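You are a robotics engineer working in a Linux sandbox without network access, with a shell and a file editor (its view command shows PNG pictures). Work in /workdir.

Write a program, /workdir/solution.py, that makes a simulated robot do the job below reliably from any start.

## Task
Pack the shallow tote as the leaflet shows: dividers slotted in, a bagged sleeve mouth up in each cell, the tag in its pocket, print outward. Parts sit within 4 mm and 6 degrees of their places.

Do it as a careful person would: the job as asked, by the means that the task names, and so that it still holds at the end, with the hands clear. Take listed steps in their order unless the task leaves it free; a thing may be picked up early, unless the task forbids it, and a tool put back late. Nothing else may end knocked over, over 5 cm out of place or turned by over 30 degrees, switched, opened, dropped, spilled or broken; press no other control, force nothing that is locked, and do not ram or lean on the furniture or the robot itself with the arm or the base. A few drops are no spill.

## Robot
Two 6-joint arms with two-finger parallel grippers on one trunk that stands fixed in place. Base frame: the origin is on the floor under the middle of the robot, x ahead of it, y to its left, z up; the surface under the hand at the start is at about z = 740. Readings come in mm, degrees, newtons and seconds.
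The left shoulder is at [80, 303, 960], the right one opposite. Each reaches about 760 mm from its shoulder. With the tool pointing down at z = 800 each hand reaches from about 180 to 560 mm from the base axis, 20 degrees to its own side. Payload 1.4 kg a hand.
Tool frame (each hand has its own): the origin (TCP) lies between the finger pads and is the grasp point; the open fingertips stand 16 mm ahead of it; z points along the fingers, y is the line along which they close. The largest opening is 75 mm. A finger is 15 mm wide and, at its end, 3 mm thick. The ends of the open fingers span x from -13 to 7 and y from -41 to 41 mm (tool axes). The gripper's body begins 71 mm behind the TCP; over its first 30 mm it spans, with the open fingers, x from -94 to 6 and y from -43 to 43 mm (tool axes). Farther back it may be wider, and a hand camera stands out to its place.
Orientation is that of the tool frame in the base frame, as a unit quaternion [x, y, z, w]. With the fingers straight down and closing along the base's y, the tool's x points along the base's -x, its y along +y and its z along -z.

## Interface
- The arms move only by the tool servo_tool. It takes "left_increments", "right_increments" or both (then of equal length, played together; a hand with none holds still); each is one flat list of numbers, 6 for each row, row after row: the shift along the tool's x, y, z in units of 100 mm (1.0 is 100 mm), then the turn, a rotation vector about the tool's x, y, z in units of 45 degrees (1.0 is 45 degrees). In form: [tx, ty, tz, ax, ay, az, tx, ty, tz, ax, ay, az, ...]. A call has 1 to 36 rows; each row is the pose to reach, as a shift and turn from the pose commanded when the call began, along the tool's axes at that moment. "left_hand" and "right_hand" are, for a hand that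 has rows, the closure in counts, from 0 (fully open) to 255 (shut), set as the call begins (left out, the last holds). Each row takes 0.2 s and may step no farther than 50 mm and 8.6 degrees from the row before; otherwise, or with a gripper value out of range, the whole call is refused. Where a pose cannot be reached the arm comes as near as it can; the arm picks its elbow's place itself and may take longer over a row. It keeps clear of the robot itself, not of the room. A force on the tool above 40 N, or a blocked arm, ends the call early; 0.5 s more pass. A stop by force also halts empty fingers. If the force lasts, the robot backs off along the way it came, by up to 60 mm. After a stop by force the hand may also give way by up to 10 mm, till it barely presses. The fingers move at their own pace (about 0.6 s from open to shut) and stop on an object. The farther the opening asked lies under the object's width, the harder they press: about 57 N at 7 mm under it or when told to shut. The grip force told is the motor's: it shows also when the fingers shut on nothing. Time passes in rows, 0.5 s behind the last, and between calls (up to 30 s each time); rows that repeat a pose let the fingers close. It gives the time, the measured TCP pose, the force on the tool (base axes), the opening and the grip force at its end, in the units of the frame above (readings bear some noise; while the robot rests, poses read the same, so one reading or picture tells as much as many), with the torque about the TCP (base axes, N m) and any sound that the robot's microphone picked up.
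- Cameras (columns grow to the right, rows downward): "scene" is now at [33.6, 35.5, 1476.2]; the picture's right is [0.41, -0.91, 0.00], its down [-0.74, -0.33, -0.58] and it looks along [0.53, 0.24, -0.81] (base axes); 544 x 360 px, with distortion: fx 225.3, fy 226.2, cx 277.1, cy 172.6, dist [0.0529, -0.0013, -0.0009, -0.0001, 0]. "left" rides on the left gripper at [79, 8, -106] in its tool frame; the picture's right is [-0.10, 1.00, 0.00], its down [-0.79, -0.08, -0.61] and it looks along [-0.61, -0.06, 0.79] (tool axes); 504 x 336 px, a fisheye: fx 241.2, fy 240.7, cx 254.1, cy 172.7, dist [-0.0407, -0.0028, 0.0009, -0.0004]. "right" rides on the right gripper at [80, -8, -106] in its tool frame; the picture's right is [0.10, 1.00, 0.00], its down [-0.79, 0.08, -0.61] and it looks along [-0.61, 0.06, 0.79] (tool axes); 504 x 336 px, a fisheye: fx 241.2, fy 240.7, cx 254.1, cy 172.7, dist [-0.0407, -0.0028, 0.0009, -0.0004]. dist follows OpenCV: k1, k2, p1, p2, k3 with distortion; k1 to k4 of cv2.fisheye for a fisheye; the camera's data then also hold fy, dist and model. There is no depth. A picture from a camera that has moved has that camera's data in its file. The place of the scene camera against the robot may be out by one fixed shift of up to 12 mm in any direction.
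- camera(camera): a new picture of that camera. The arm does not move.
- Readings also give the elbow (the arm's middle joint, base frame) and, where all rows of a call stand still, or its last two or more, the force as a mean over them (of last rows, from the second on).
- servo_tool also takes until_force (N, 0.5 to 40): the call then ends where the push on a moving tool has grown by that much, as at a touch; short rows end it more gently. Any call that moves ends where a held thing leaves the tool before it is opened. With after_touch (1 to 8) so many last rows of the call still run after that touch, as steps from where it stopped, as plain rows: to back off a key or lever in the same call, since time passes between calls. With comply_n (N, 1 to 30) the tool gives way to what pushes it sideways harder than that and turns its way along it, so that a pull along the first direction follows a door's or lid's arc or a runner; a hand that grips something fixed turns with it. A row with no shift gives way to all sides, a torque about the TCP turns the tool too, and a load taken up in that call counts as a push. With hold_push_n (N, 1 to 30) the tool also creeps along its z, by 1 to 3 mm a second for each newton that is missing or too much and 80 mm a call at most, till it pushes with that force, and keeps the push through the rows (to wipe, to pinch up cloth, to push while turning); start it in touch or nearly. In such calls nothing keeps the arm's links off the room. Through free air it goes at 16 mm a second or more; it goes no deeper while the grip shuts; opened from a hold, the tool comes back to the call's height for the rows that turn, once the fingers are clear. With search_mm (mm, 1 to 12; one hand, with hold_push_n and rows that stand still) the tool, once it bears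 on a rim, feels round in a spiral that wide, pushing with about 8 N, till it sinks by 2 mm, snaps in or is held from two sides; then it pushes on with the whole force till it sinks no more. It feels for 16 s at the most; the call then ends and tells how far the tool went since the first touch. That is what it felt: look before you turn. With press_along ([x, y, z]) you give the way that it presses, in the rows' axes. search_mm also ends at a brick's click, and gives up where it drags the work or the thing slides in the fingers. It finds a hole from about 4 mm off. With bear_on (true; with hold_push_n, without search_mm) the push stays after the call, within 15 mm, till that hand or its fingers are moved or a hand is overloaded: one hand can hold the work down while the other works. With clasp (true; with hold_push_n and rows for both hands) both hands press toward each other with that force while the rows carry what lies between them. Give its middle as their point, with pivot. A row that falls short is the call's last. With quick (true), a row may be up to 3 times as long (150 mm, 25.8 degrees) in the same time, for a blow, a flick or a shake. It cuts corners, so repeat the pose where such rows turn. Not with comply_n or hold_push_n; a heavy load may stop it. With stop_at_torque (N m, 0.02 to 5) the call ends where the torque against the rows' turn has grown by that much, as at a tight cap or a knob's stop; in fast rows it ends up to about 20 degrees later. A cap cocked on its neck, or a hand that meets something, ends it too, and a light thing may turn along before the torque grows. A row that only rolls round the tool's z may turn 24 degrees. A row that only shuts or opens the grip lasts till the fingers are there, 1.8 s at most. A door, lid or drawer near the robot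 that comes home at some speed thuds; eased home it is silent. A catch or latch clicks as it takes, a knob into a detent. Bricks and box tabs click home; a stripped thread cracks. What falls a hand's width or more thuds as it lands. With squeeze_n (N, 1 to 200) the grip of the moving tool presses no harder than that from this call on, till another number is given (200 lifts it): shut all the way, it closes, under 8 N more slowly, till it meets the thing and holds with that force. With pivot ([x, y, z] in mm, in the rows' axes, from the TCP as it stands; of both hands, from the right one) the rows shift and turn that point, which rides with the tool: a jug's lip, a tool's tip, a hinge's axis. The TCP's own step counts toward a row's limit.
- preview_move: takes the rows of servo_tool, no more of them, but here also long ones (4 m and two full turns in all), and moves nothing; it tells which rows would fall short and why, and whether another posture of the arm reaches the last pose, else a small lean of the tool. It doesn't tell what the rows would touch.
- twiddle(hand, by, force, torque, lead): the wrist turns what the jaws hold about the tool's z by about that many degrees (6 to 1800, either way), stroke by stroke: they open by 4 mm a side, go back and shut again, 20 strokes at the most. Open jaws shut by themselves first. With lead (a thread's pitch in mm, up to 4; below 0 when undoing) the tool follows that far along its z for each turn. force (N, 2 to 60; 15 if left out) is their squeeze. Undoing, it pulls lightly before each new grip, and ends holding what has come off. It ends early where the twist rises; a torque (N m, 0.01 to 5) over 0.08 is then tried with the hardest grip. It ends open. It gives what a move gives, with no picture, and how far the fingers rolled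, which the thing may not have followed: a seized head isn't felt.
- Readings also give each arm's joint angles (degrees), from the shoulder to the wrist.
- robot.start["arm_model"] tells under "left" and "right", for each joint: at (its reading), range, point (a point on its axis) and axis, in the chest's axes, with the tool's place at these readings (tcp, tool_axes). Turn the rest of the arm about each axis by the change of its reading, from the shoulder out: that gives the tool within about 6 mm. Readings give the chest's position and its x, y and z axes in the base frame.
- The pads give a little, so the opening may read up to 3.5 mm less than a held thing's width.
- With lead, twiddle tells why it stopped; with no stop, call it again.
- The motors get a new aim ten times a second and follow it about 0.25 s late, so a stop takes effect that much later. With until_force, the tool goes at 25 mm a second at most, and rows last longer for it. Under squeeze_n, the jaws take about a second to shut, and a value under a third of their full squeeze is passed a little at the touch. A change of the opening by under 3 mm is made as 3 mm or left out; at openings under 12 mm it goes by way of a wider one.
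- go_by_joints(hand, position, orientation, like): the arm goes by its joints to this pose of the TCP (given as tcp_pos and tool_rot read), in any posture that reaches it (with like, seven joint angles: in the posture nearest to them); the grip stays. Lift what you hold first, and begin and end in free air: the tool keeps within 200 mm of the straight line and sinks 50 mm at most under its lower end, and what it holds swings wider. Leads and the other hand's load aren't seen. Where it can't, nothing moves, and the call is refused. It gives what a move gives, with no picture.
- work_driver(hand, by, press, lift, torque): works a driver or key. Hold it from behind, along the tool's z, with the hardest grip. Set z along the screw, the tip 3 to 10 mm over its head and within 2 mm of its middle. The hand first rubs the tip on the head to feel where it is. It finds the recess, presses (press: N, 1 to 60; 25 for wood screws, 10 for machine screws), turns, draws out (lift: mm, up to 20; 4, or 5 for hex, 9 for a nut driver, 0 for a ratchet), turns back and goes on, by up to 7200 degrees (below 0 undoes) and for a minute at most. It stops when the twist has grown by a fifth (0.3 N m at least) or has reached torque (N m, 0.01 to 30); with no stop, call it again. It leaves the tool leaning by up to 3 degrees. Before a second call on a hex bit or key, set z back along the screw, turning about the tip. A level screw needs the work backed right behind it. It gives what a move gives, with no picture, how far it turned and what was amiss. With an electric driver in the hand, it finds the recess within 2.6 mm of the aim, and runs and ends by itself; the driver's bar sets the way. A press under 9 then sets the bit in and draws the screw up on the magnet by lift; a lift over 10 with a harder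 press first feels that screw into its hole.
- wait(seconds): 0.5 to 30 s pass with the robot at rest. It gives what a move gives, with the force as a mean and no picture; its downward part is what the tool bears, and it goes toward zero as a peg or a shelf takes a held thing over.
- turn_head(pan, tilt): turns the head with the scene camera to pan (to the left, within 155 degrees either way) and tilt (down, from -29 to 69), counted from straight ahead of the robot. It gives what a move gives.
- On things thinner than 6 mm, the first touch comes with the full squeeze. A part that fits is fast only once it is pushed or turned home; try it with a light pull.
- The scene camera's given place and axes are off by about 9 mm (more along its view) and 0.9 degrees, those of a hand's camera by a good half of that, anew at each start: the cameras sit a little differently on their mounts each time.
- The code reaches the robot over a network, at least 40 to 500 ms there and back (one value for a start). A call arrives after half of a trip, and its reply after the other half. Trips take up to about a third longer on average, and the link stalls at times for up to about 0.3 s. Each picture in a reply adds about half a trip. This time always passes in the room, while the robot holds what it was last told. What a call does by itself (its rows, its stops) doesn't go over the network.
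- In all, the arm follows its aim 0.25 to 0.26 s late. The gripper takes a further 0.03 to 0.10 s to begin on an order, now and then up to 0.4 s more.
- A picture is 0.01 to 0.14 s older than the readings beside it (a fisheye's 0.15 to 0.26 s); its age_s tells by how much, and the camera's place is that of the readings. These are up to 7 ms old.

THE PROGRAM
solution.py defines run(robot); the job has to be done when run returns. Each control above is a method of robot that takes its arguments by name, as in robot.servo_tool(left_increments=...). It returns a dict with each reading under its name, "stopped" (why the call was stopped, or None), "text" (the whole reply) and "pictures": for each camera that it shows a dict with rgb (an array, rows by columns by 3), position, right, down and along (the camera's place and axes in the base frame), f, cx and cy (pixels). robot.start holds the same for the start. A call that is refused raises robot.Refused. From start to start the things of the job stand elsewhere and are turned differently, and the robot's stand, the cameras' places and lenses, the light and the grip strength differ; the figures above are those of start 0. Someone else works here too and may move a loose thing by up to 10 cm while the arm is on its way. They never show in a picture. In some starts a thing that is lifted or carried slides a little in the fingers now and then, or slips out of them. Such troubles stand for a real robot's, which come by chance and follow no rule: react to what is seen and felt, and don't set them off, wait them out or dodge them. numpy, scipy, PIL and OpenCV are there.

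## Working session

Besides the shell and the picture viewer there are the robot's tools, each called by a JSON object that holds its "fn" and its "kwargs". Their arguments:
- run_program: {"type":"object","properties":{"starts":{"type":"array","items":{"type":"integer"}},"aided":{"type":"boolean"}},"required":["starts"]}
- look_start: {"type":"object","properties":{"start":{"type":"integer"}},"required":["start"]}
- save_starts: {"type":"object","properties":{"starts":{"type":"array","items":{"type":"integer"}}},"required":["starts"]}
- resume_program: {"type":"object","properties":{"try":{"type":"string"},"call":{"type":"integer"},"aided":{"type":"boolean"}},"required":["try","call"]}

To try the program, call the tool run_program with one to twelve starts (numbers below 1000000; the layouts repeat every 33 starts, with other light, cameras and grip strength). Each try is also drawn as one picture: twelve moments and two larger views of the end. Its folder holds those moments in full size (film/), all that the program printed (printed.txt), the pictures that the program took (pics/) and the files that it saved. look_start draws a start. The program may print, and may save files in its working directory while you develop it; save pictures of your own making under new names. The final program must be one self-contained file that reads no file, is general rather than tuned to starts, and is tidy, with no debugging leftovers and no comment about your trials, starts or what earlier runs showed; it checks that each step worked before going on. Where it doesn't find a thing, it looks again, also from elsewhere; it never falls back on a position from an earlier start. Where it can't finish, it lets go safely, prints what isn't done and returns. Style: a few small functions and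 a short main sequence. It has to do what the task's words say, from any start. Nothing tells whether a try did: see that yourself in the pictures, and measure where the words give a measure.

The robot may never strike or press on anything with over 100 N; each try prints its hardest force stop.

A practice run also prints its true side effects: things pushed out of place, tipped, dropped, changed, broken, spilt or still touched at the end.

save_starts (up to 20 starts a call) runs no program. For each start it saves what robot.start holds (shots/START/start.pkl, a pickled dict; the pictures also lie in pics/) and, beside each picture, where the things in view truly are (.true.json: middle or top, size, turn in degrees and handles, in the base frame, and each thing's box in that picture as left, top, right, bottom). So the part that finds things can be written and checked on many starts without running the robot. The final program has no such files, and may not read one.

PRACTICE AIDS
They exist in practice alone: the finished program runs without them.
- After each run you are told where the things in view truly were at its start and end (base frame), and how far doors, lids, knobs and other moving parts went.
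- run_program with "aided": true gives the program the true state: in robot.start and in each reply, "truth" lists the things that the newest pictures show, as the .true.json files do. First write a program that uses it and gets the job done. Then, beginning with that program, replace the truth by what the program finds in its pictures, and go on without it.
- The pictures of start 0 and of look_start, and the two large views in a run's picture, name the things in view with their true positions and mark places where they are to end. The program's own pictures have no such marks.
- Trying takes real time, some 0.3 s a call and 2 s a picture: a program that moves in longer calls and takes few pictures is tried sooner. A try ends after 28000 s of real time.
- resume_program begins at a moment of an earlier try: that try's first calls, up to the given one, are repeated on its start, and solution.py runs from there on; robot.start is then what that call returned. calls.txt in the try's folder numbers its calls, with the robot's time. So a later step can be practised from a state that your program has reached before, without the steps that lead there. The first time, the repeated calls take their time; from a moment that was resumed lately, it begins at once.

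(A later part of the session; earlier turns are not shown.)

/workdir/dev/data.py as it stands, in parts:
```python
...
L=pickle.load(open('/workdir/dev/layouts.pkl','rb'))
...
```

```bash
cd /workdir && cat src/c_vision.py src/d_arm.py
```

```text
# ---------------------------------------------------------------- pictures

def sample(image, pixels):
    flat = np.asarray(pixels, np.float32).reshape(len(pixels), -1, 2)
    values = cv2.remap(image, flat[..., 0], flat[..., 1], cv2.INTER_LINEAR)
    return values.reshape(pixels.shape[:-1] + image.shape[2:])


def blur(image, sigma):
    return cv2.GaussianBlur(np.asarray(image, np.float32), (0, 0), sigma)


class Shot:
    """A picture, with the camera's pose as the robot reads it."""

    def __init__(self, camera, picture):
        self.camera, self.picture = camera, picture
        self.rgb = picture['rgb'].astype(np.float32)
        self.told = shift(*picture['position'])
        self.told[:3, :3] = Rotation.from_matrix(np.array([picture[k] for k in ('right', 'down', 'along')]).T).as_matrix()
        rows, columns = np.indices(self.rgb.shape[:2])
        self.clear = np.zeros(rows.shape, np.float32)
        self.clear[2:-2, 2:-2] = 1.
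        if picture['model'] == 'fisheye':
            self.clear *= np.hypot(columns - picture['cx'], rows - picture['cy']) < columns.max() / 2 - 5

    def project(self, points):
        """Pixels of points in the camera's frame."""
        lens, k = self.picture, self.picture['dist']
        radius = np.maximum(norm(points[..., :2], axis=-1), 1e-9)
        if lens['model'] == 'fisheye':
            angle = np.arctan2(radius, points[..., Z])
            scale = angle * np.polyval([k[3], k[2], k[1], k[0], 1.], np.minimum(angle, 1.3) ** 2) / radius
            x, y = points[..., X] * scale, points[..., Y] * scale
        else:
            depth = np.maximum(points[..., Z], radius / 3)
            a, b = points[..., X] / depth, points[..., Y] / depth
            square = a * a + b * b
            scale = np.polyval([k[4], k[1], k[0], 1.], square)
            x = a * scale + 2 * k[2] * a * b + k[3] * (square + 2 * a * a)
            y = b * scale + 2 * k[3] * a * b + k[2] * (square + 2 * b * b)
        return np.stack([lens['cx'] + lens['f'] * x, lens['cy'] + lens['fy'] * y], -1)

    def without(self, hulls):
        """The clear part of the picture, less the hulls of point sets in the camera's frame."""
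        covered = np.zeros(self.clear.shape, np.uint8)
        for points in hulls:
            points = points[points[:, Z] > 5.]
            if len(points) > 2:
                cv2.fillConvexPoly(covered, cv2.convexHull(self.project(points).round().astype(np.int32)), 1)
        return self.clear * (1 - cv2.dilate(covered, np.ones((5, 5), np.uint8)))


# ---------------------------------------------------------------- fitting a model's edges to a picture

Fit = namedtuple('Fit', 'offset spread found share')
EDGE_CONTRAST = 7.


def edge_pixels(shot, pose, edges):
    """Pixels of edge points, and the normals there that point to the high side."""
    pixels, ahead, high = (shot.project(apply(pose, edges[:, :3] + step)) for step in (0., edges[:, 3:6], edges[:, 6:]))
    normals = unit(ahead - pixels)[:, ::-1] * [-1, 1]
    return pixels, normals * np.sign(((high - pixels) * normals).sum(1, keepdims=True))


def edge_peaks(image, clear, pixels, normals, reach):
    """Strength and exact place of the rising edges that cross each normal, in steps of half a pixel."""
    steps = np.arange(-2 * reach - 3, 2 * reach + 4) / 2
    places = pixels[:, None] + normals[:, None] * steps[:, None]
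    along = normals[:, None, ::-1] * [-1, 1]
    before, middle, after = (sample(image, places + k * along) for k in (-1, 0, 1))
    level = (before + middle + after) / 3
    rise = level[:, 4:] - level[:, :-4]
    low, peak, high = rise[:, :-2], rise[:, 1:-1], rise[:, 2:]
    good = (peak >= low) & (peak > high) & (peak > 1.5 * abs(after - before)[:, 3:-3]) & (peak > EDGE_CONTRAST)
    good &= sample(clear, places)[:, 3:-3] > .99
    return peak * good, steps[3:-3] + .25 * (low - high) / np.minimum(low - 2 * peak + high, -1e-6)


def best_trial(strength, jacobian, spread):
    """The random offset that lays the most model points on edges."""
    count = strength.shape[1]
    hits = cv2.dilate(np.minimum(strength / (4 * EDGE_CONTRAST), 1.), np.ones((1, 1 + 2 * (count // 16)), np.uint8))
    random = np.random.default_rng(0)
    draws = random.normal(size=(3000, 6)) * np.linspace(0., 1.5, 3000)[:, None]
    moves = draws @ np.linalg.cholesky(spread).T @ jacobian.T
    columns = np.clip(np.round(2 * moves).astype(int) + count // 2, 0, count - 1)
    return moves[(hits[np.arange(len(hits)), columns].sum(1) - .3 * (draws ** 2).sum(1)).argmax()]


def fit_edges(shot, model, pose, prior, clear):
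    """Refines a pose in the camera's frame, given the covariance of its error."""
    fine, rough = blur(model.feature(shot.rgb), .6), blur(model.rough_feature(shot.rgb), 1.)
    offset, spread, widest, reach = np.zeros(6), prior, None, None
    for _ in range(10):
        edges = model.edges(inv(pose @ twist(offset))[:3, 3])
        pixels, normals = edge_pixels(shot, pose @ twist(offset), edges)
        seen = sample(clear, pixels) > .99
        if seen.sum() < 10:
            return Fit(offset, prior, 0, 0.)
        points, pixels, normals = edges[seen, :3], pixels[seen], normals[seen]

        def across(offsets):
            return ((shot.project(apply(pose @ twist(offsets), points)) - pixels) * normals).sum(-1)

        jacobian = slope(across, offset)[1]
        if widest is None:
            reach = widest = int(np.clip(3 * np.sqrt(np.percentile((jacobian @ prior * jacobian).sum(1), 90)), 5, 48))
        strength, place = edge_peaks(rough if reach > 8 else fine, clear, pixels, normals, reach)
        guess = best_trial(strength, jacobian, prior * (reach / widest) ** 2) if reach > 3 else np.zeros(len(points))
        gate = max(reach / 3, 1.5)
        merit = np.sqrt(strength) * np.maximum(1 - ((place - guess[:, None]) / gate) ** 2, 0.)
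        found, target = merit.max(1) > 0, place[np.arange(len(points)), merit.argmax(1)]
        miss = guess - target
        for _ in range(4):
            weight = found / (1 + (2 * miss / gate) ** 2) ** 2 / gate ** 2 * min(2., 200. / len(points))
            moved, jacobian = slope(across, offset)
            spread = inv(jacobian.T * weight @ jacobian + inv(prior))
            offset = offset - spread @ (jacobian.T * weight @ (moved - target) + inv(prior) @ offset)
            miss = across(offset) - target
        if reach == 2:
            break
        reach = max(2, int(reach * .6))
    found &= abs(miss) < .8
    return Fit(offset, spread, found.sum(), found.mean())


# ---------------------------------------------------------------- what is believed of the arms and the things

ARM_ERRORS = dict(offset=[1., 1.5, 1.5, 2., 2., 2.], sag=[.01, 1.5, 2., 3., 3., .01],
                  play=[.15, .15, .15, .2, .2, .2], mount=[3.5, 3.5, 7.5, .35, .35, .35])


class Belief:
    """A Kalman filter over the errors of the arms and cameras and the places of the things."""

    def __init__(self, start):
        sigmas = {(hand, error): sigma for hand in HANDS for error, sigma in ARM_ERRORS.items()}
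        sigmas.update(scene=[6., 6., 9., .8, .8, .8], tote=[1.] * 3, stand=[1.] * 3, part=[1.] * 6)
        ends = np.cumsum([len(sigma) for sigma in sigmas.values()])
        self.index = {key: slice(end - len(sigma), end) for (key, sigma), end in zip(sigmas.items(), ends)}
        self.mean, self.cov = np.zeros(ends[-1]), np.diag(np.concatenate(list(sigmas.values())) ** 2)
        self.mount = {hand: inv(tool_reading(start, hand)) @ Shot(hand, start['pictures'][hand]).told for hand in HANDS}
        self.joints = {hand: inverse(hand, tool_reading(start, hand))[0] for hand in HANDS}
        self.anchor, self.part = None, np.eye(4)

    def __getitem__(self, key):
        return self.mean[self.index[key]].copy()

    def loosen(self, key, sigma, keep=1.):
        """Adds doubt to some values, and keeps only a share of what was known of them."""
        where = self.index[key]
        self.mean[where] *= keep
        self.cov[where] *= keep
        self.cov[:, where] *= keep
        self.cov[where, where] += np.diag(np.square(sigma))

    def reset(self, key, value, sigma):
        self.loosen(key, sigma, keep=0.)
        self.mean[self.index[key]] = value

    def track(self, anchor, pose, sigma):
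        """Follows the part that lies at this pose in the frame of a hand or a thing."""
        self.anchor, self.part = anchor, pose
        self.reset('part', 0., sigma)

    def moved(self, hand, joints):
        keep = .9 * np.exp(-norm(joints - self.joints[hand]) / 15.)
        self.loosen((hand, 'play'), np.sqrt(1 - keep ** 2) * np.array(ARM_ERRORS['play']), keep)
        self.joints[hand] = joints

    def joint_errors(self, hand, joints, state):
        offset, sag, play = (state[..., self.index[hand, error]] for error in ('offset', 'sag', 'play'))
        return offset + play + sag * gravity_torques(hand, joints)

    def pose(self, name, state=None):
        state = self.mean if state is None else state
        if name in HANDS:
            return forward(name, self.joints[name] + self.joint_errors(name, self.joints[name], state))
        if name == 'part':
            anchor = self.pose(self.anchor, state) if self.anchor else np.eye(4)
            return anchor @ self.part @ twist(state[..., self.index[name]])
        return on_table(state[..., self.index[name]])

    def camera(self, shot, state=None):
        state = self.mean if state is None else state
        if shot.camera not in HANDS:
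            return shot.told @ twist(state[..., self.index['scene']])
        return self.pose(shot.camera, state) @ self.mount[shot.camera] @ twist(state[..., self.index[shot.camera, 'mount']])

    def relative(self, shot, name):
        """A thing's pose in the camera's frame, and how it depends on the state."""
        def seen(state):
            return inv(self.camera(shot, state)) @ self.pose(name, state)
        pose = seen(self.mean)
        return pose, slope(lambda states: untwist(inv(pose) @ seen(states)), self.mean)[1]

    def observe(self, shot, name, model, clear, least_share, least_found=20):
        """Fits a model to the picture and, if enough of it is found, takes the result in."""
        pose, jacobian = self.relative(shot, name)
        prior = jacobian @ self.cov @ jacobian.T + np.diag(np.repeat([.1, .02], 3) ** 2)
        fit = fit_edges(shot, model, pose, prior, clear)
        if fit.share < least_share or fit.found < least_found:
            return False
        gain = self.cov @ jacobian.T @ inv(prior)
        self.mean = self.mean + gain @ fit.offset
        self.cov = self.cov - gain @ (prior - fit.spread) @ gain.T
        return True


def tool_reading(reply, hand):
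    pose = shift(*reply[hand + '_tcp_pos'])
    pose[:3, :3] = Rotation.from_quat(reply[hand + '_tool_rot']).as_matrix()
    return pose


# ---------------------------------------------------------------- moving an arm

FULL_OPENING = 75.
TRAVEL_HEIGHT = TABLE + 135.
FRICTION_LEAD = np.array([.2, .4, 0., 0., .25, .15])
FAST, SLOW = 35., 8.


def polar(hand, tool):
    """A tool pose as azimuth, radius, height, heading against the azimuth, bank and lean."""
    x, y, _ = tool[:3, 3] - arm_base(hand)
    heading, bank, pitch = Rotation.from_matrix((tool @ turn(Y, 180.))[:3, :3]).as_euler('ZXY', degrees=True)
    return np.array([angle_of(x, y), np.hypot(x, y), tool[Z, 3], wrap(heading - angle_of(x, y)), bank, -pitch])


def from_polar(hand, values):
    azimuth, radius, height, heading, bank, lean = np.moveaxis(np.asarray(values, float), -1, 0)
    return (shift(*arm_base(hand)[:2]) @ turn(Z, azimuth) @ shift(radius, 0., height)
            @ turn(Z, heading) @ turn(X, bank) @ downward(0., lean))


def within_reach(hand, values):
    """The pose, drawn toward the shoulder as far as it takes to reach it."""
    poses = from_polar(hand, values - np.arange(0., 90., 2.)[:, None] * np.eye(6)[1])
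    return poses[np.minimum(room(hand, poses), 5.).argmax()]


def row_count(change, step):
    return int(np.ceil(max(norm(change[:3]) / step, norm(change[3:]) / min(step / 3, 7.), .01)))


def straight(start, goal, step):
    change = untwist(inv(start) @ goal)
    return start @ twist(np.linspace(0., change, row_count(change, step) + 1)[1:])


def route(hand, start, goal, height=TRAVEL_HEIGHT):
    """Poses that lead up, round the shoulder at a safe height, and down to the goal."""
    ends = np.array([polar(hand, start), polar(hand, goal)])
    ends[:, 2] = np.maximum(ends[:, 2], height)
    change = ends[1] - ends[0]
    swing = abs(change[0]) * np.radians(ends[:, 1].max())
    count = row_count(np.r_[swing, change[1:3], change[0] + change[3], change[4:]], FAST)
    poses = [start]
    for pose in [within_reach(hand, values) for values in np.linspace(*ends, count + 1)] + [goal]:
        poses.extend(straight(poses[-1], pose, 1.2 * FAST))
    return np.array(poses[1:])


def rest_pose(hand):
    return from_polar(hand, [75. * SIDE[hand], 290., TABLE + 250., 0., 0., 10.])


class Trouble(Exception):
    """A step did not go as it should."""


class Arm:
    """Moves one arm to true poses, allowing for what is known of its errors."""

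    def __init__(self, robot, belief, hand):
        self.robot, self.belief, self.hand = robot, belief, hand
        self.aim = self.reading = tool_reading(robot.start, hand)
        self.opening = robot.start[hand + '_gripper_width']

    @property
    def tool(self):
        return self.belief.pose(self.hand)

    def as_read(self, pose):
        """The joint readings at which the tool truly has this pose."""
        joints = inverse(self.hand, pose)[0]
        return joints - self.belief.joint_errors(self.hand, joints, self.belief.mean)

    def servo(self, aims, **options):
        rows = untwist(inv(self.aim) @ aims) / np.repeat([100., 45.], 3)
        reply = self.robot.servo_tool(**{self.hand + '_increments': rows.ravel().tolist()}, **options)
        self.reading, self.opening = tool_reading(reply, self.hand), reply[self.hand + '_gripper_width']
        self.belief.moved(self.hand, inverse(self.hand, self.reading)[0])
        self.aim = self.reading if reply['stopped'] else aims[-1]
        if reply['stopped']:
            raise Trouble(f"the {self.hand} arm stopped: {reply['stopped']}")

    def follow(self, poses, free=True):
        """Goes through the poses. In free air, what the arm falls short is made up in the next move."""
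        joints = np.array([self.belief.joints[self.hand]] + [self.as_read(pose) for pose in poses])
        lead = FRICTION_LEAD * np.clip((joints[-1] - joints[-2]) / .15, -1., 1.)
        aims = [self.aim]
        for aim in forward(self.hand, np.vstack([joints[1:-1], joints[-1] + lead])):
            aims.extend(straight(aims[-1], aim, 48.))
        aims = np.array(aims[1:] + aims[-1:])
        for first in range(0, len(aims), 36):
            self.servo(aims[first:first + 36])
        if free:
            self.aim = self.aim @ twist(.5 * untwist(inv(forward(self.hand, joints[-1])) @ self.reading))

    def move(self, goal, step=SLOW, free=True):
        self.follow(straight(self.tool, goal, step), free)

    def travel(self, goal):
        self.follow(route(self.hand, self.tool, goal))

    def rest(self):
        if norm(self.tool[:3, 3] - rest_pose(self.hand)[:3, 3]) > 50.:
            self.travel(rest_pose(self.hand))

    def grip(self, opening):
        self.servo(np.array([self.aim]), **{self.hand + '_hand': int(round(255 * (1 - opening / FULL_OPENING)))})
```

```bash
cd /workdir && cat src/e_find.py dev/log.py dev/t_survey.py dev/viz.py dev/mont.py dev/truth.py dev/data.py dev/build.py
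```

```text
# ---------------------------------------------------------------- finding things afresh

MAP_X, MAP_Y, MAP_STEP = np.arange(130., 830., 2.), np.arange(-640., 800., 2.), 2.
MAP = grid(MAP_X, MAP_Y).reshape(len(MAP_X), len(MAP_Y), 2)


def top_view(shot, camera, clear, height):
    """The picture and its clear part, redrawn on a level map at this height over the table."""
    points = np.concatenate([MAP, np.full(MAP.shape[:2] + (1,), TABLE + height)], -1)
    pixels = shot.project(apply(inv(camera), points))
    return sample(shot.rgb, pixels), sample(clear, pixels) > .99


def blob_places(mask, length, width):
    """(x, y, yaw) of the blobs in a map, the one most like a given rectangle first."""
    mask = cv2.morphologyEx(mask.astype(np.uint8), cv2.MORPH_CLOSE, np.ones((5, 5), np.uint8))
    blobs = []
    for contour in cv2.findContours(mask, cv2.RETR_EXTERNAL, cv2.CHAIN_APPROX_SIMPLE)[0]:
        corners = cv2.boxPoints(cv2.minAreaRect(contour))[:, ::-1] * MAP_STEP + MAP[0, 0]
        short, long = sorted(np.diff(corners[:3], axis=0), key=norm)
        misfit = abs(norm(long) - length) + abs(norm(short) - width)
        if misfit < length / 2:
            blobs.append((misfit, [*corners.mean(0), angle_of(*long)]))
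    return [np.array(place) for _, place in sorted(blobs)]


def tote_guesses(shot, camera):
    rgb, clear = top_view(shot, camera, shot.clear, .75 * RIM)
    return blob_places(clear & (is_blue(rgb) > 0), 315., 215.)[:2]


def relief(image):
    """How far a map stands out from its wider surroundings."""
    return blur(image, 1.) - cv2.medianBlur(np.clip(image + .5, 0, 255).astype(np.uint8), 45)


def stand_guesses(shot, camera):
    """Where the stand may be, going by the yellow divider in it."""
    rgb, clear = top_view(shot, camera, shot.clear, 42.)
    places = blob_places(clear & (yellowness(rgb) > 20.) & (relief(yellowness(rgb)) > 12.), LONG.length, 20.)[:3]
    return [np.r_[(on_table(place + [0, 0, flip]) @ inv(LONG.clip))[:2, 3], place[2] + flip] for place in places for flip in (0, 180)]


def table_front(shot, camera, nearest):
    """x of the table's edge: the first long line on the robot's side of the nearest thing."""
    tones = blur(np.log(top_view(shot, camera, shot.clear, 0.)[0] + 20.), 1.)
    steps = norm(np.gradient(tones, axis=0), axis=-1)
    columns = np.flatnonzero(abs(MAP_Y - 50.) < 400.)
    rows = np.arange(len(MAP_X))[:, None, None] + np.linspace(-.06, .06, 13)[:, None] * MAP_Y[columns] / MAP_STEP
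    line = np.percentile(steps[np.clip(rows.round().astype(int), 0, len(MAP_X) - 1), columns], 30, axis=-1).max(1)
    strong = (line > max(.012, 4 * np.median(line))) & (MAP_X < nearest + 5.)
    if not strong.any():
        return nearest
    return MAP_X[(line * (abs(MAP_X - MAP_X[strong].max() + 8.) < 12.)).argmax()]


def sleeve_spots(shot, camera, clear, tote):
    """(x, y, strength) of the small pale spots on the table that the tote stands on, the strongest first."""
    rgb, clear = top_view(shot, camera, clear, SLEEVE_HEIGHT / 2)
    tones = np.log(rgb + 20.)
    table = np.median(tones[clear & (is_blue(rgb) == 0) & (abs(norm(MAP - tote[:2], axis=-1) - 200.) < 40.)], 0)
    grey = np.ptp(blur(tones, 2.) - table, axis=-1) < .2
    pale = blur(np.clip(relief(100. * tones.mean(-1) - 300.), 0., 20.) * (clear & grey), 6.)
    (xx, xy), (_, yy) = (np.gradient(part) for part in np.gradient(pale))
    roundness = -36. * ((xx + yy) / 2 + np.hypot((xx - yy) / 2, xy))
    ring = turn(Z, np.arange(0., 360., 10.))[:, :2, 0] * 44. / MAP_STEP
    spots = []
    for cell in np.argwhere((pale == cv2.dilate(pale, np.ones((21, 21), np.uint8))) & (pale > 5.)):
        around = sample(tones, (cell + ring)[:, ::-1]) - table
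        level = around.mean(1)
        plain = (np.ptp(around, axis=1) < .12) & (abs(level - np.median(level)) < .15) & (abs(level - .1) < .5)
        spots.append([*MAP[tuple(cell)], plain.mean() * np.sqrt(pale[tuple(cell)] * max(roundness[tuple(cell)], 0.))])
    spots = np.array(spots).reshape(-1, 3)
    return spots[np.argsort(-spots[:, 2])]


def pocket_evidence(shot, pose, clear):
    """Blue just outside the tote's outline on its -y side, less that on its +y side, in pixels."""
    eye, evidence = inv(pose)[:3, 3], 0.
    for side in (-1, 1):
        points = grid(np.arange(-38., 39., 2.), [107. * side], np.arange(8., 52., 2.))
        rays = points + (eye - points) * np.linspace(-.4, .6, 200)[:, None, None]
        behind = ((abs(rays[..., :2]) < TOTE_HALF + 2.5).all(-1) & (abs(rays[..., Z] - RIM / 2) < RIM / 2 + 2.)).any(0)
        pixels = shot.project(apply(pose, points))
        seen = ~behind & (sample(clear, pixels) > .99)
        evidence -= side * (seen * (sample(is_blue(shot.rgb).astype(np.float32), pixels) / 50. - 1.)).sum()
    return evidence
import pickle as _pk, time as _tm, sys as _sys
np.set_printoptions(precision=2, suppress=True, linewidth=220)
_logf = open('log.txt', 'w')
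_N = dict(shot=0, fit=0, calls=0, t0=_tm.time(), clock=0.)
def log(*a):
    print('[%d t%.0f]' % (_N['calls'], _N['clock']), *a, file=_logf, flush=True)
class _Proxy:
    def __init__(s, robot): s._r = robot; s.start = robot.start; s.Refused = robot.Refused; s.truth = robot.start.get('truth')
    def __getattr__(s, name):
        f = getattr(s._r, name)
        def call(**k):
            _N['calls'] += 1
            r = f(**k)
            _N['clock'] = r.get('clock', _N['clock'])
            if name == 'camera':
                _N['shot'] += 1; _N['last'] = r.get('truth')
                r['pictures'][k['camera']]['n'] = _N['calls']
                _pk.dump((k['camera'], r['pictures'][k['camera']], r.get('truth')), open('shot%03d.pkl' % _N['calls'], 'wb'))
            elif r.get('stopped') or 'hear' in r.get('text', '').lower() or 'sound' in r.get('text', '').lower():
                log('REPLY', name, r.get('stopped'), '|', r['text'][:300].replace('\n', ' '), {k: v for k, v in r.items() if 'sound' in k or 'hear' in k})
            return r
        return call
_fit_edges = fit_edges
def fit_edges(shot, model, pose, prior, clear):
    fit = _fit_edges(shot, model, pose, prior, clear)
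    _N['lastfit'] = (fit, pose, prior, model, clear)
    return fit
_observe = Belief.observe
def _obs(self, shot, name, model, clear, *a, **k):
    before = self.mean.copy()
    ok = _observe(self, shot, name, model, clear, *a, **k)
    fit, pose, prior, model, clear = _N['lastfit']
    n = shot.picture.get('n', 0)
    if not getattr(self, 'trial', False):
        log('see', n, shot.camera, name, 'OK' if ok else 'FAIL', fit.found, '%.2f' % fit.share, 'off', fit.offset, 'm %.1f' % np.sqrt(fit.offset @ inv(prior) @ fit.offset), self[name] if name in self.index else '')
        _N['fit'] += 1
        final = pose @ twist(fit.offset)
        _pk.dump(dict(n=n, name=name, ok=ok, pose=pose, prior=prior, fit=tuple(fit), edges=model.edges(inv(final)[:3, 3]), clear=np.packbits(clear > .5), camera=self.camera(shot),
                      joints=dict(self.joints), mean=self.mean.copy(), feature=model.feature.__name__), open('fit%03d.pkl' % _N['fit'], 'wb'))
    return ok
Belief.observe = _obs
_follow = Arm.follow
def _fol(self, poses, free=True):
    try:
        _follow(self, poses, free)
    finally:
        e = self.tool[:3, 3] - poses[-1][:3, 3]
        log('move', self.hand, len(poses), poses[-1][:3, 3].round(0), 'miss', e.round(1), untwist(inv(poses[-1]) @ self.tool)[3:].round(1), 'room %.0f' % room(self.hand, np.array(poses)).min(), 'w', self.opening, '' if free else 'contact')
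Arm.follow = _fol
_grip = Arm.grip
def _gr(self, *a, **k):
    r = _grip(self, *a, **k); log('grip', self.hand, a, self.opening); return r
Arm.grip = _gr
if 'run' in globals():
    _run = run
    def run(robot):
        try:
            _run(_Proxy(robot))
        finally:
            print('calls', _N['calls'], 'shots', _N['shot'], 'clock', _N['clock'], 'real %.0f' % (_tm.time() - _N['t0']))
def run(robot):
    belief = Belief(robot.start)
    arms = {h: Arm(robot, belief, h) for h in HANDS}
    for h in HANDS:
        sh = Shot(h, robot.start['pictures'][h]); belief.observe(sh, h, finger_model(arms[h].opening), sh.clear, .5)
        arms[h].rest()
    robot.turn_head(pan=8, tilt=56)
    robot.camera(camera='scene')
    for az in (-25, 10):
        arms['left'].travel(from_polar('left', [az, 300, 1010, 0, 0, 12])); robot.camera(camera='left')
    arms['right'].travel(from_polar('right', [10, 300, 1000, 0, 0, 8])); robot.camera(camera='right')
import cv2,numpy as np
def overlay(sol,shot,pose,model,clear=None,scale=2,im=None,col=(0,0,255)):
    if im is None:
        im=shot.rgb[...,::-1].copy()
        if clear is not None: im=im*(.6+.4*clear[...,None])
        im=cv2.resize(im.astype(np.uint8),None,fx=scale,fy=scale,interpolation=cv2.INTER_CUBIC)
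    E=model.edges(np.linalg.inv(pose)[:3,3]); px=shot.project(sol.apply(pose,E[:,:3]))
    for u,v in (px+.5)*scale-.5:
        if 0<=u<im.shape[1]-1 and 0<=v<im.shape[0]-1: im[int(round(v)),int(round(u))]=col; 
        if scale>=2 and 0<=u<im.shape[1]-2 and 0<=v<im.shape[0]-2: cv2.circle(im,(int(round(u)),int(round(v))),1,col,-1)
    return im
import sys,cv2,numpy as np,os
def mont(ims,cols,out,scale=1.,labels=None):
    ims=[cv2.resize(i,None,fx=scale,fy=scale,interpolation=cv2.INTER_CUBIC if scale>=1 else cv2.INTER_AREA) for i in ims]
    h=max(i.shape[0] for i in ims); w=max(i.shape[1] for i in ims)
    rows=(len(ims)+cols-1)//cols
    M=np.zeros((rows*h,cols*w,3),np.uint8)
    for k,i in enumerate(ims):
        if labels: cv2.putText(i,str(labels[k]),(3,14),0,.5,(0,255,255),1)
        M[k//cols*h:k//cols*h+i.shape[0],k%cols*w:k%cols*w+i.shape[1]]=i
    cv2.imwrite(out,M)
if __name__=='__main__':
    cols=int(sys.argv[1]); sc=float(sys.argv[2]); fs=sys.argv[3:]
    mont([cv2.imread(f) for f in fs],cols,'/tmp/a.png',sc,[os.path.basename(f) for f in fs])
import json,pickle,numpy as np
def things(s):
    th={}
    for c in ['scene','left','right']:
        for t in json.load(open(f'/workdir/shots/{s}/pics/000_{c}.true.json'))['things']: th[(t['name'],tuple(t['centre']))]=t
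    return list(th.values())
def named(th,n): return [t for t in th if n in t['name']]
def start(s): return pickle.load(open(f'/workdir/shots/{s}/start.pkl','rb'))
import pickle,glob,re,numpy as np
L=pickle.load(open('/workdir/dev/layouts.pkl','rb'))
def shots(run): return [pickle.load(open(f,'rb')) for f in sorted(glob.glob(run+'/shot*.pkl'))]
def number(run): return int(re.findall(r'start(\d+)',run)[0])
SURVEYS=sorted(glob.glob('/workdir/runs/00[78]_start*'))
"""usage: build.py [extra dev files...]  -> /workdir/solution.py and /workdir/dev/sol.py (importable, no extras)"""
import sys,glob
body=''.join(open(f).read() for f in sorted(glob.glob('/workdir/src/[a-z]_*.py')))
open('/workdir/dev/sol.py','w').write(body)
if sys.argv[1:]!=['-']:
    open('/workdir/solution.py','w').write(body+''.join('\n\n'+open('/workdir/dev/'+f).read() for f in sys.argv[1:]))
```

View /workdir/start0/pics/000_scene.png

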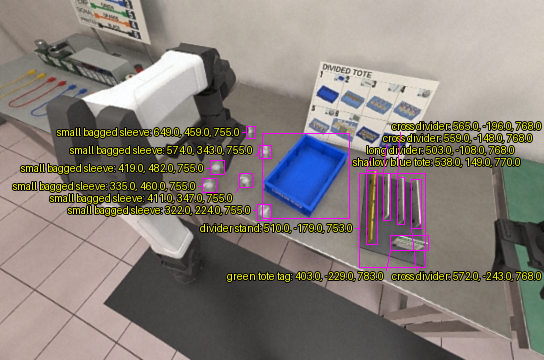

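```bash
cd /workdir && ls runs runs/008_start*/ | head -80; cat /tmp/p2.py; python - <<'E'
import sys; sys.path.insert(0,'dev')
import numpy as np
from data import L
np.set_printoptions(precision=0,suppress=True,linewidth=200)
for i,l in enumerate(L if isinstance(L,list) else L.values()):
    print(i,np.array(l['tote']),np.array(l['stand']),' '.join('%d,%d'%tuple(s[:2]) for s in l['sleeves']))
E
```

```text
runs:
003_start9
004_start9
005_start20
006_start20
007_start0
008_start12
008_start14
008_start19
008_start2
008_start22
008_start23
008_start27
008_start32
008_start4
008_start8

runs/008_start12/:
calls.txt
film
film.png
fit001.pkl
fit002.pkl
log.txt
pics
printed.txt
shot004.pkl
shot006.pkl
shot008.pkl
shot010.pkl
solution.py

runs/008_start14/:
calls.txt
film
film.png
fit001.pkl
fit002.pkl
log.txt
pics
printed.txt
shot004.pkl
shot006.pkl
shot008.pkl
shot010.pkl
solution.py

runs/008_start19/:
calls.txt
film
film.png
fit001.pkl
fit002.pkl
log.txt
pics
printed.txt
shot004.pkl
shot006.pkl
shot008.pkl
shot010.pkl
solution.py

runs/008_start2/:
calls.txt
film
film.png
fit001.pkl
fit002.pkl
log.txt
pics
printed.txt
shot004.pkl
shot006.pkl
shot008.pkl
shot010.pkl
solution.py

runs/008_start22/:
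calls.txt
film
import sys; sys.path.insert(0,'/tmp')
from p1 import *
def outline(a,b,n=8):
    t=np.linspace(-1,1,n)[:,None]
    return np.vstack([np.hstack([t*a,np.full((n,1),s*b),0*t]) for s in(-1,1)]+[np.hstack([np.full((n,1),s*a),t*b,0*t]) for s in(-1,1)])
def gap(T,half,P):
    Q=np.abs(apply(inv(T),P)[...,:2])-half
    return np.where(Q.max(-1)>0,norm(np.maximum(Q,0),axis=-1),Q.max(-1))
if __name__=='__main__':
  for s,lay in enumerate(L):
    t0=time.time()
    stand=on_table(lay['stand']); T0=on_table(lay['tote']); S=np.c_[lay['sleeves'],np.full(8,TABLE)]
    so=apply(stand,outline(152.5,95,16)); to=apply(T0,outline(150,100,2))
    front=min(so[:,0].min(),to[:,0].min(),S[:,0].min()-24)-15; far=to[:,0].max()+10
    C=grid(np.arange(260,560,12),np.arange(-200,200,12),np.arange(-90,91,7.5)+lay['tote'][2])
    T=on_table(C); c=apply(T,outline(150,100,2))
    ok=(c[...,0].min(-1)>front)&(c[...,0].max(-1)<far)&(gap(T,[150,104],so).min(-1)>15)
    C=C[ok];T=T[ok]; M=margins(lay,T); m=M.min(0)
    out=f'{s} front {front:.0f} far {far:.0f} best {m.max():.0f} div {M[:4].min(0).max():.0f} notag {np.delete(M,4,0).min(0).max():.0f} |'
    for need in (15,30):
        k=m>need
        if not k.any(): out+=' none |'; continue
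        G=C[k]; P=lay['tote']+(G[:,None]-lay['tote'])*np.linspace(0.05,1,20)[:,None]; TP=on_table(P)
        c=apply(TP,outline(150,100,2))
        free=(c[...,0].min((-1,-2))>front-25)&(c[...,0].max((-1,-2))<far+10)&(gap(TP,[150,104],so).min((-1,-2))>min(10,gap(T0,[150,104],so).min()-2))
        hit=(gap(TP,[150,104],S).min(1)<24+10).sum(-1)
        cost=hit*150+norm(G[:,:2]-lay['tote'][:2],axis=1)+2*abs(G[:,2]-lay['tote'][2])+1000*~free
        i=cost.argmin(); out+=f' d={G[i]-lay["tote"]} hit {hit[i]} {"" if free[i] else "BLOCKED"} |'
    print(out)
0 [537. 145. 170.] [ 510. -179.    8.] 574,343 411,347 525,475 335,460 419,482 649,459 530,586 322,224
1 [341.  40. -95.] [ 414. -295.  -10.] 583,453 407,279 477,534 574,165 307,291 276,398 572,78 575,282
2 [510.  61. -13.] [ 511. -204.   -6.] 425,351 614,304 442,435 488,267 476,533 668,523 702,246 566,408
3 [452. 141. -91.] [ 460. -176.    5.] 300,192 321,597 367,403 453,343 483,672 259,400 608,71 524,424
4 [412. 139. -93.] [ 392. -162.   14.] 250,561 455,579 373,476 251,120 552,489 297,377 464,370 551,348
5 [508. -42.   6.] [ 522. -309.    9.] 629,154 408,317 312,299 525,177 339,506 396,415 348,161 522,371
6 [421. 125.  94.] [ 400. -199.   -5.] 262,99 194,497 236,400 360,335 366,469 277,479 207,248 219,592
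7 [481. -46. -92.] [ 435. -360.  -16.] 455,356 287,82 424,173 323,176 702,244 594,188 516,230 327,319
8 [405. 100. -90.] [ 412. -198.  -13.] 268,329 248,60 408,345 546,427 335,455 535,504 544,312 252,605
9 [ 415. -116.  -93.] [ 413. -388.    2.] 446,437 232,15 275,240 366,123 357,279 469,276 540,89 258,93
10 [551.  49.  95.] [ 536. -296.   -7.] 400,264 381,92 321,367 568,294 450,396 362,523 351,451 637,381
11 [455. 150. -90.] [ 471. -203.   18.] 646,301 476,402 632,520 281,186 369,356 323,583 608,149 495,497
12 [ 470.   74. -168.] [ 434. -199.  -11.] 358,306 553,467 397,661 292,537 424,475 549,316 274,319 442,365
13 [509.  -9.  65.] [ 464. -319.   -1.] 396,260 433,373 310,193 323,308 658,264 479,243 572,216 633,367
14 [531. -31.  88.] [ 511. -348.   21.] 366,129 440,281 634,306 353,-47 685,395 526,302 399,461 449,190
15 [343. -45. -79.] [ 479. -334.    0.] 492,474 243,388 293,535 570,278 418,335 537,171 233,202 419,201
16 [539. -40.  -6.] [ 468. -342.   12.] 459,260 402,175 340,271 380,361 665,198 381,459 493,348 629,411
17 [436.  53. -90.] [ 448. -267.   14.] 485,397 394,295 294,524 257,371 282,134 597,266 615,78 386,568
18 [468. -81. -16.] [ 462. -359.   -7.] 534,493 397,309 291,132 469,208 532,381 378,475 628,196 414,114
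19 [338. 149.  94.] [ 447. -194.   -3.] 423,360 309,378 521,500 265,600 427,554 296,462 557,129 621,345
20 [491. -43.  -5.] [ 514. -378.   12.] 427,124 336,300 426,425 302,412 503,225 571,340 600,204 419,240
21 [473.  45. -95.] [ 424. -293.  -10.] 552,257 623,516 403,305 295,137 281,249 445,462 636,248 299,376
22 [549. 109. -85.] [ 522. -240.   27.] 655,414 429,332 298,366 717,287 633,528 343,491 362,166 338,279
23 [379. 150. 179.] [ 425. -139.  -29.] 236,405 337,346 303,636 240,307 541,314 430,394 511,407 423,476
24 [416. -23. -89.] [ 434. -379.   11.] 292,419 217,242 256,139 228,-65 590,270 403,213 486,230 584,-99
25 [ 432.   33. -172.] [ 501. -239.    0.] 490,472 470,237 466,394 350,240 318,623 606,275 364,376 582,441
26 [461.  -1. -19.] [ 430. -288.   -9.] 476,294 360,268 603,379 569,290 398,409 306,496 467,200 517,457
27 [492.  28. 117.] [ 474. -289.   -5.] 484,588 440,387 504,298 316,411 714,460 629,398 631,277 390,520
28 [511. -12.  79.] [ 438. -323.  -10.] 339,60 440,242 377,359 527,331 295,245 338,471 525,202 329,163
29 [ 485.  -51. -149.] [ 474. -351.   10.] 489,214 562,491 455,411 341,395 424,318 507,333 583,298 586,179
30 [452. 136. -55.] [ 427. -201.    3.] 601,596 370,532 341,638 385,393 468,499 273,409 633,405 536,397
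31 [400. 162. 162.] [ 372. -159.  -11.] 271,397 264,491 343,614 385,420 429,670 435,572 545,485 576,595
32 [ 569.   28. -102.] [ 531. -295.    5.] 528,280 382,377 434,554 634,256 452,272 665,534 383,181 552,423
```

```bash
cd /workdir && ls runs/00[3-6]*/pics | tr '\n' ' '; echo; cat /tmp/p1.py
```

```text
runs/003_start9/pics: 000_left.json 000_left.png 000_right.json 000_right.png 000_scene.json 000_scene.png 002_scene.json 002_scene.png 004_right.json 004_right.png 006_right.json 006_right.png 009_right.json 009_right.png 011_right.json 011_right.png 014_right.json 014_right.png 016_right.json 016_right.png 020_right.json 020_right.png 022_right.json 022_right.png 025_right.json 025_right.png 027_right.json 027_right.png 030_right.json 030_right.png 032_right.json 032_right.png 035_right.json 035_right.png 037_left.json 037_left.png 039_left.json 039_left.png 042_left.json 042_left.png  runs/004_start9/pics: 000_left.json 000_left.png 000_right.json 000_right.png 000_scene.json 000_scene.png 005_scene.json 005_scene.png 007_right.json 007_right.png 010_right.json 010_right.png 012_right.json 012_right.png 015_right.json 015_right.png 017_right.json 017_right.png 020_right.json 020_right.png 023_right.json 023_right.png 025_right.json 025_right.png 028_right.json 028_right.png 031_right.json 031_right.png 033_right.json 033_right.png 036_right.json 036_right.png 038_right.json 038_right.png 041_right.json 041_right.png 043_right.json 043_right.png 046_right.json 046_right.png 048_right.json 048_right.png 051_right.json 051_right.png 054_right.json 054_right.png 056_right.json 056_right.png 059_right.json 059_right.png 061_right.json 061_right.png 064_right.json 064_right.png 067_right.json 067_right.png 069_right.json 069_right.png 072_right.json 072_right.png 076_left.json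 076_left.png 078_left.json 078_left.png 081_left.json 081_left.png 083_left.json 083_left.png 085_left.json 085_left.png 088_left.json 088_left.png 090_left.json 090_left.png 093_left.json 093_left.png 095_left.json 095_left.png 097_left.json 097_left.png 100_left.json 100_left.png 102_left.json 102_left.png 104_left.json 104_left.png 107_left.json 107_left.png 109_left.json 109_left.png 111_left.json 111_left.png 115_left.json 115_left.png 116_right.json 116_right.png 118_left.json 118_left.png 119_right.json 119_right.png 122_left.json 122_left.png 123_right.json 123_right.png 125_left.json 125_left.png 126_right.json 126_right.png 128_left.json 128_left.png 129_right.json 129_right.png 132_scene.json 132_scene.png 135_right.json 135_right.png 137_right.json 137_right.png 139_right.json 139_right.png 142_right.json 142_right.png 145_scene.json 145_scene.png  runs/005_start20/pics: 000_left.json 000_left.png 000_right.json 000_right.png 000_scene.json 000_scene.png 004_right.json 004_right.png 007_right.json 007_right.png 009_right.json 009_right.png 011_right.json 011_right.png 014_right.json 014_right.png 016_right.json 016_right.png 019_right.json 019_right.png 021_right.json 021_right.png 023_right.json 023_right.png 026_right.json 026_right.png 028_right.json 028_right.png 030_right.json 030_right.png 033_right.json 033_right.png 035_right.json 035_right.png 037_right.json 037_right.png 039_right.json 039_right.png 099_right.json 099_right.png 101_right.json 101_right.png 103_right.json 103_right.png 106_right.json 106_right.png 108_right.json 108_right.png 110_right.json 110_right.png 113_right.json 113_right.png 114_scene.json 114_scene.png 116_right.json 116_right.png 119_right.json 119_right.png 121_right.json 121_right.png 124_right.json 124_right.png 126_right.json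 126_right.png 129_right.json 129_right.png 131_right.json 131_right.png 137_right.json 137_right.png 140_right.json 140_right.png 142_right.json 142_right.png 144_right.json 144_right.png 146_right.json 146_right.png 150_scene.json 150_scene.png  runs/006_start20/pics: 000_left.json 000_left.png 000_right.json 000_right.png 000_scene.json 000_scene.png 003_right.json 003_right.png 005_right.json 005_right.png 008_right.json 008_right.png 010_right.json 010_right.png 012_right.json 012_right.png 014_right.json 014_right.png 016_right.json 016_right.png 018_right.json 018_right.png 021_right.json 021_right.png 023_right.json 023_right.png 025_right.json 025_right.png 027_right.json 027_right.png 029_right.json 029_right.png 031_right.json 031_right.png 034_right.json 034_right.png 036_right.json 036_right.png 038_right.json 038_right.png 040_right.json 040_right.png 042_right.json 042_right.png 044_right.json 044_right.png 047_right.json 047_right.png 049_right.json 049_right.png 051_right.json 051_right.png 053_right.json 053_right.png 055_right.json 055_right.png 057_right.json 057_right.png 060_right.json 060_right.png 062_right.json 062_right.png 064_right.json 064_right.png 066_right.json 066_right.png 068_right.json 068_right.png 070_right.json 070_right.png 073_right.json 073_right.png 075_right.json 075_right.png 077_right.json 077_right.png 079_right.json 079_right.png 081_right.json 081_right.png 083_right.json 083_right.png 086_right.json 086_right.png 088_right.json 088_right.png 090_right.json 090_right.png 092_right.json 092_right.png 094_right.json 094_right.png 096_right.json 096_right.png 099_right.json 099_right.png 101_right.json 101_right.png 103_right.json 103_right.png 105_right.json 105_right.png 107_right.json 107_right.png 
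import sys,pickle,time; sys.path[:0]=['/workdir/dev','/workdir/src']
from a_geo import *
np.set_printoptions(precision=0,suppress=True,linewidth=200)
L=pickle.load(open('/workdir/dev/layouts.pkl','rb'))
LEANS=(0,9,17,25)
parts=[('long',shift(2.5,72,48),[shift(0,0,43)],(35,),4)]+[('cross',shift(52.5,y,48),[shift(x,0,43)@turn(Z,90) for x in(0,69,-69)],(30,50),4) for y in (24,-24,-72)]+[('tag',shift(-112.5,-35,78)@turn(Z,-90),[shift(0,-102.2,78)],(0,),-1)]
def low(hand,T,up): return np.minimum(room(hand,T),room(hand,shift(z=up)@T))
def pickopts(stand,part):
    name,at,_,us,d=part; o=[]
    for hand in HANDS:
        for flip in (0,180):
            for lean in LEANS:
                for u in us:
                    G=turn(Z,flip)@shift(-u,0,-d)@downward(0,lean)
                    o.append((hand,G,low(hand,stand@at@G,30),flip,lean,u))
    return o
def margins(lay,T):
    stand=on_table(lay['stand']); M=[]
    for k,part in enumerate(parts):
        best=np.full(len(T),-999.)
        per=[]
        for place in part[2]:
            b=np.full(len(T),-999.)
            for hand,G,m,*_ in pickopts(stand,part):
                if m<0: continue
                for f in ((0,180) if part[0]!='tag' else (0,)):
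                    b=np.maximum(b,np.minimum(m,low(hand,T@place@turn(Z,f)@G,70 if part[0]!='tag' else 75)))
            per.append(b)
        M.append(np.min(per,0))
    for x in (-104,-34.5,34.5,104):
        for y in (44.5,-44.5):
            b=np.full(len(T),-999.)
            for f in (0,180):
                for lean in (15,25):
                    b=np.maximum(b,low('left',T@shift(x,y,36)@downward(f,lean),65))
            M.append(b)
    return np.array(M)
if __name__=='__main__':
  for s,lay in enumerate(L):
    stand=on_table(lay['stand'])
    print(s,'pick',np.array([max(o[2] for o in pickopts(stand,p)) for p in parts]),'now',margins(lay,on_table(lay['tote'][None]))[:,0])
```

View /workdir/runs/008_start12/film.png

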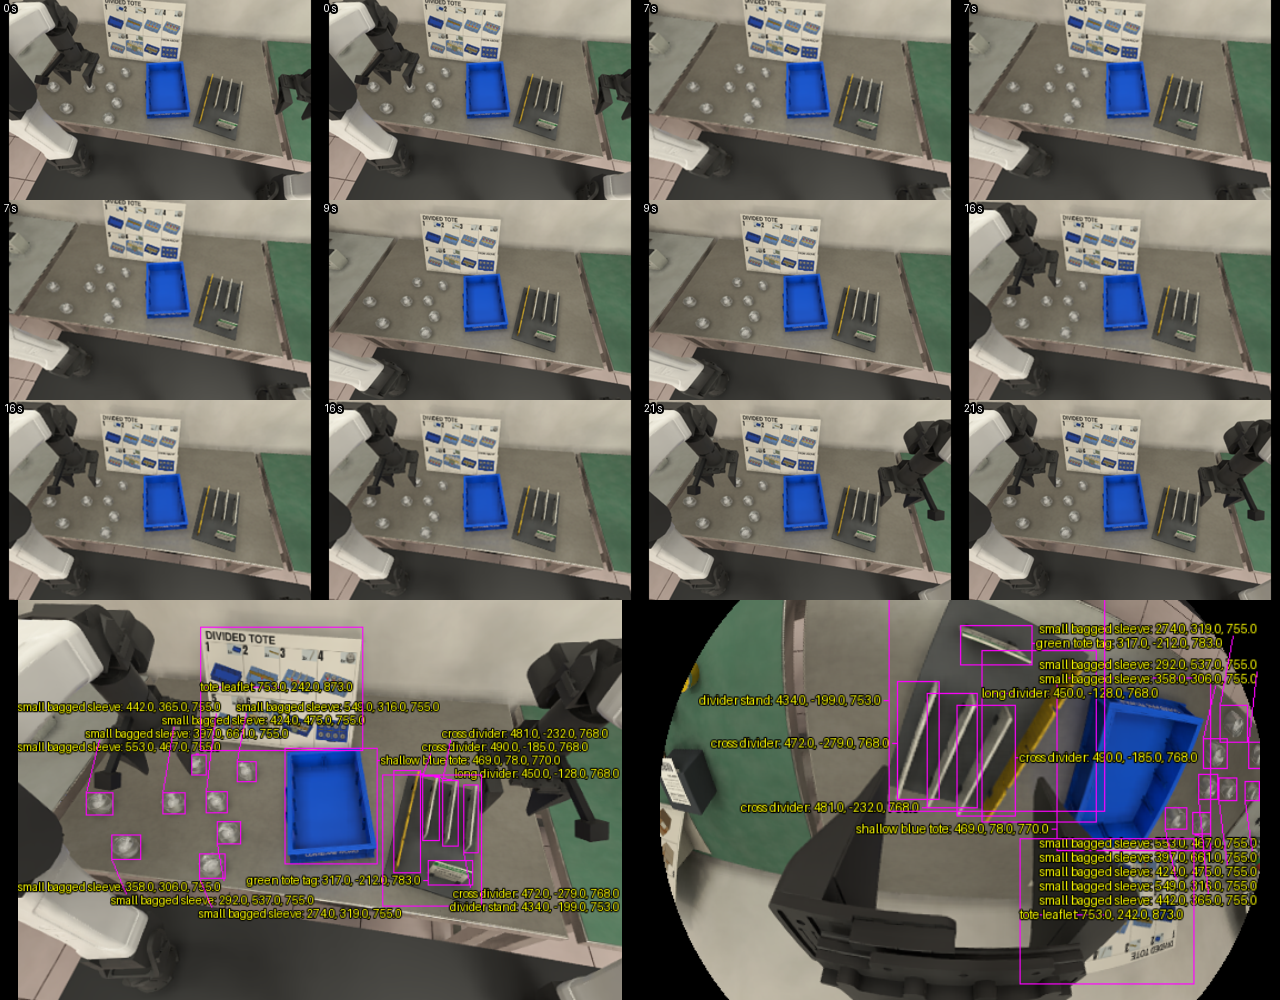

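```bash
cd /workdir && P=runs/004_start9/pics; python dev/mont.py 3 1 $P/010_right.png $P/020_right.png $P/033_right.png $P/046_right.png $P/061_right.png $P/072_right.png $P/083_left.png $P/090_left.png $P/097_left.png $P/104_left.png $P/111_left.png $P/122_left.png
```

```text
(no output)
```

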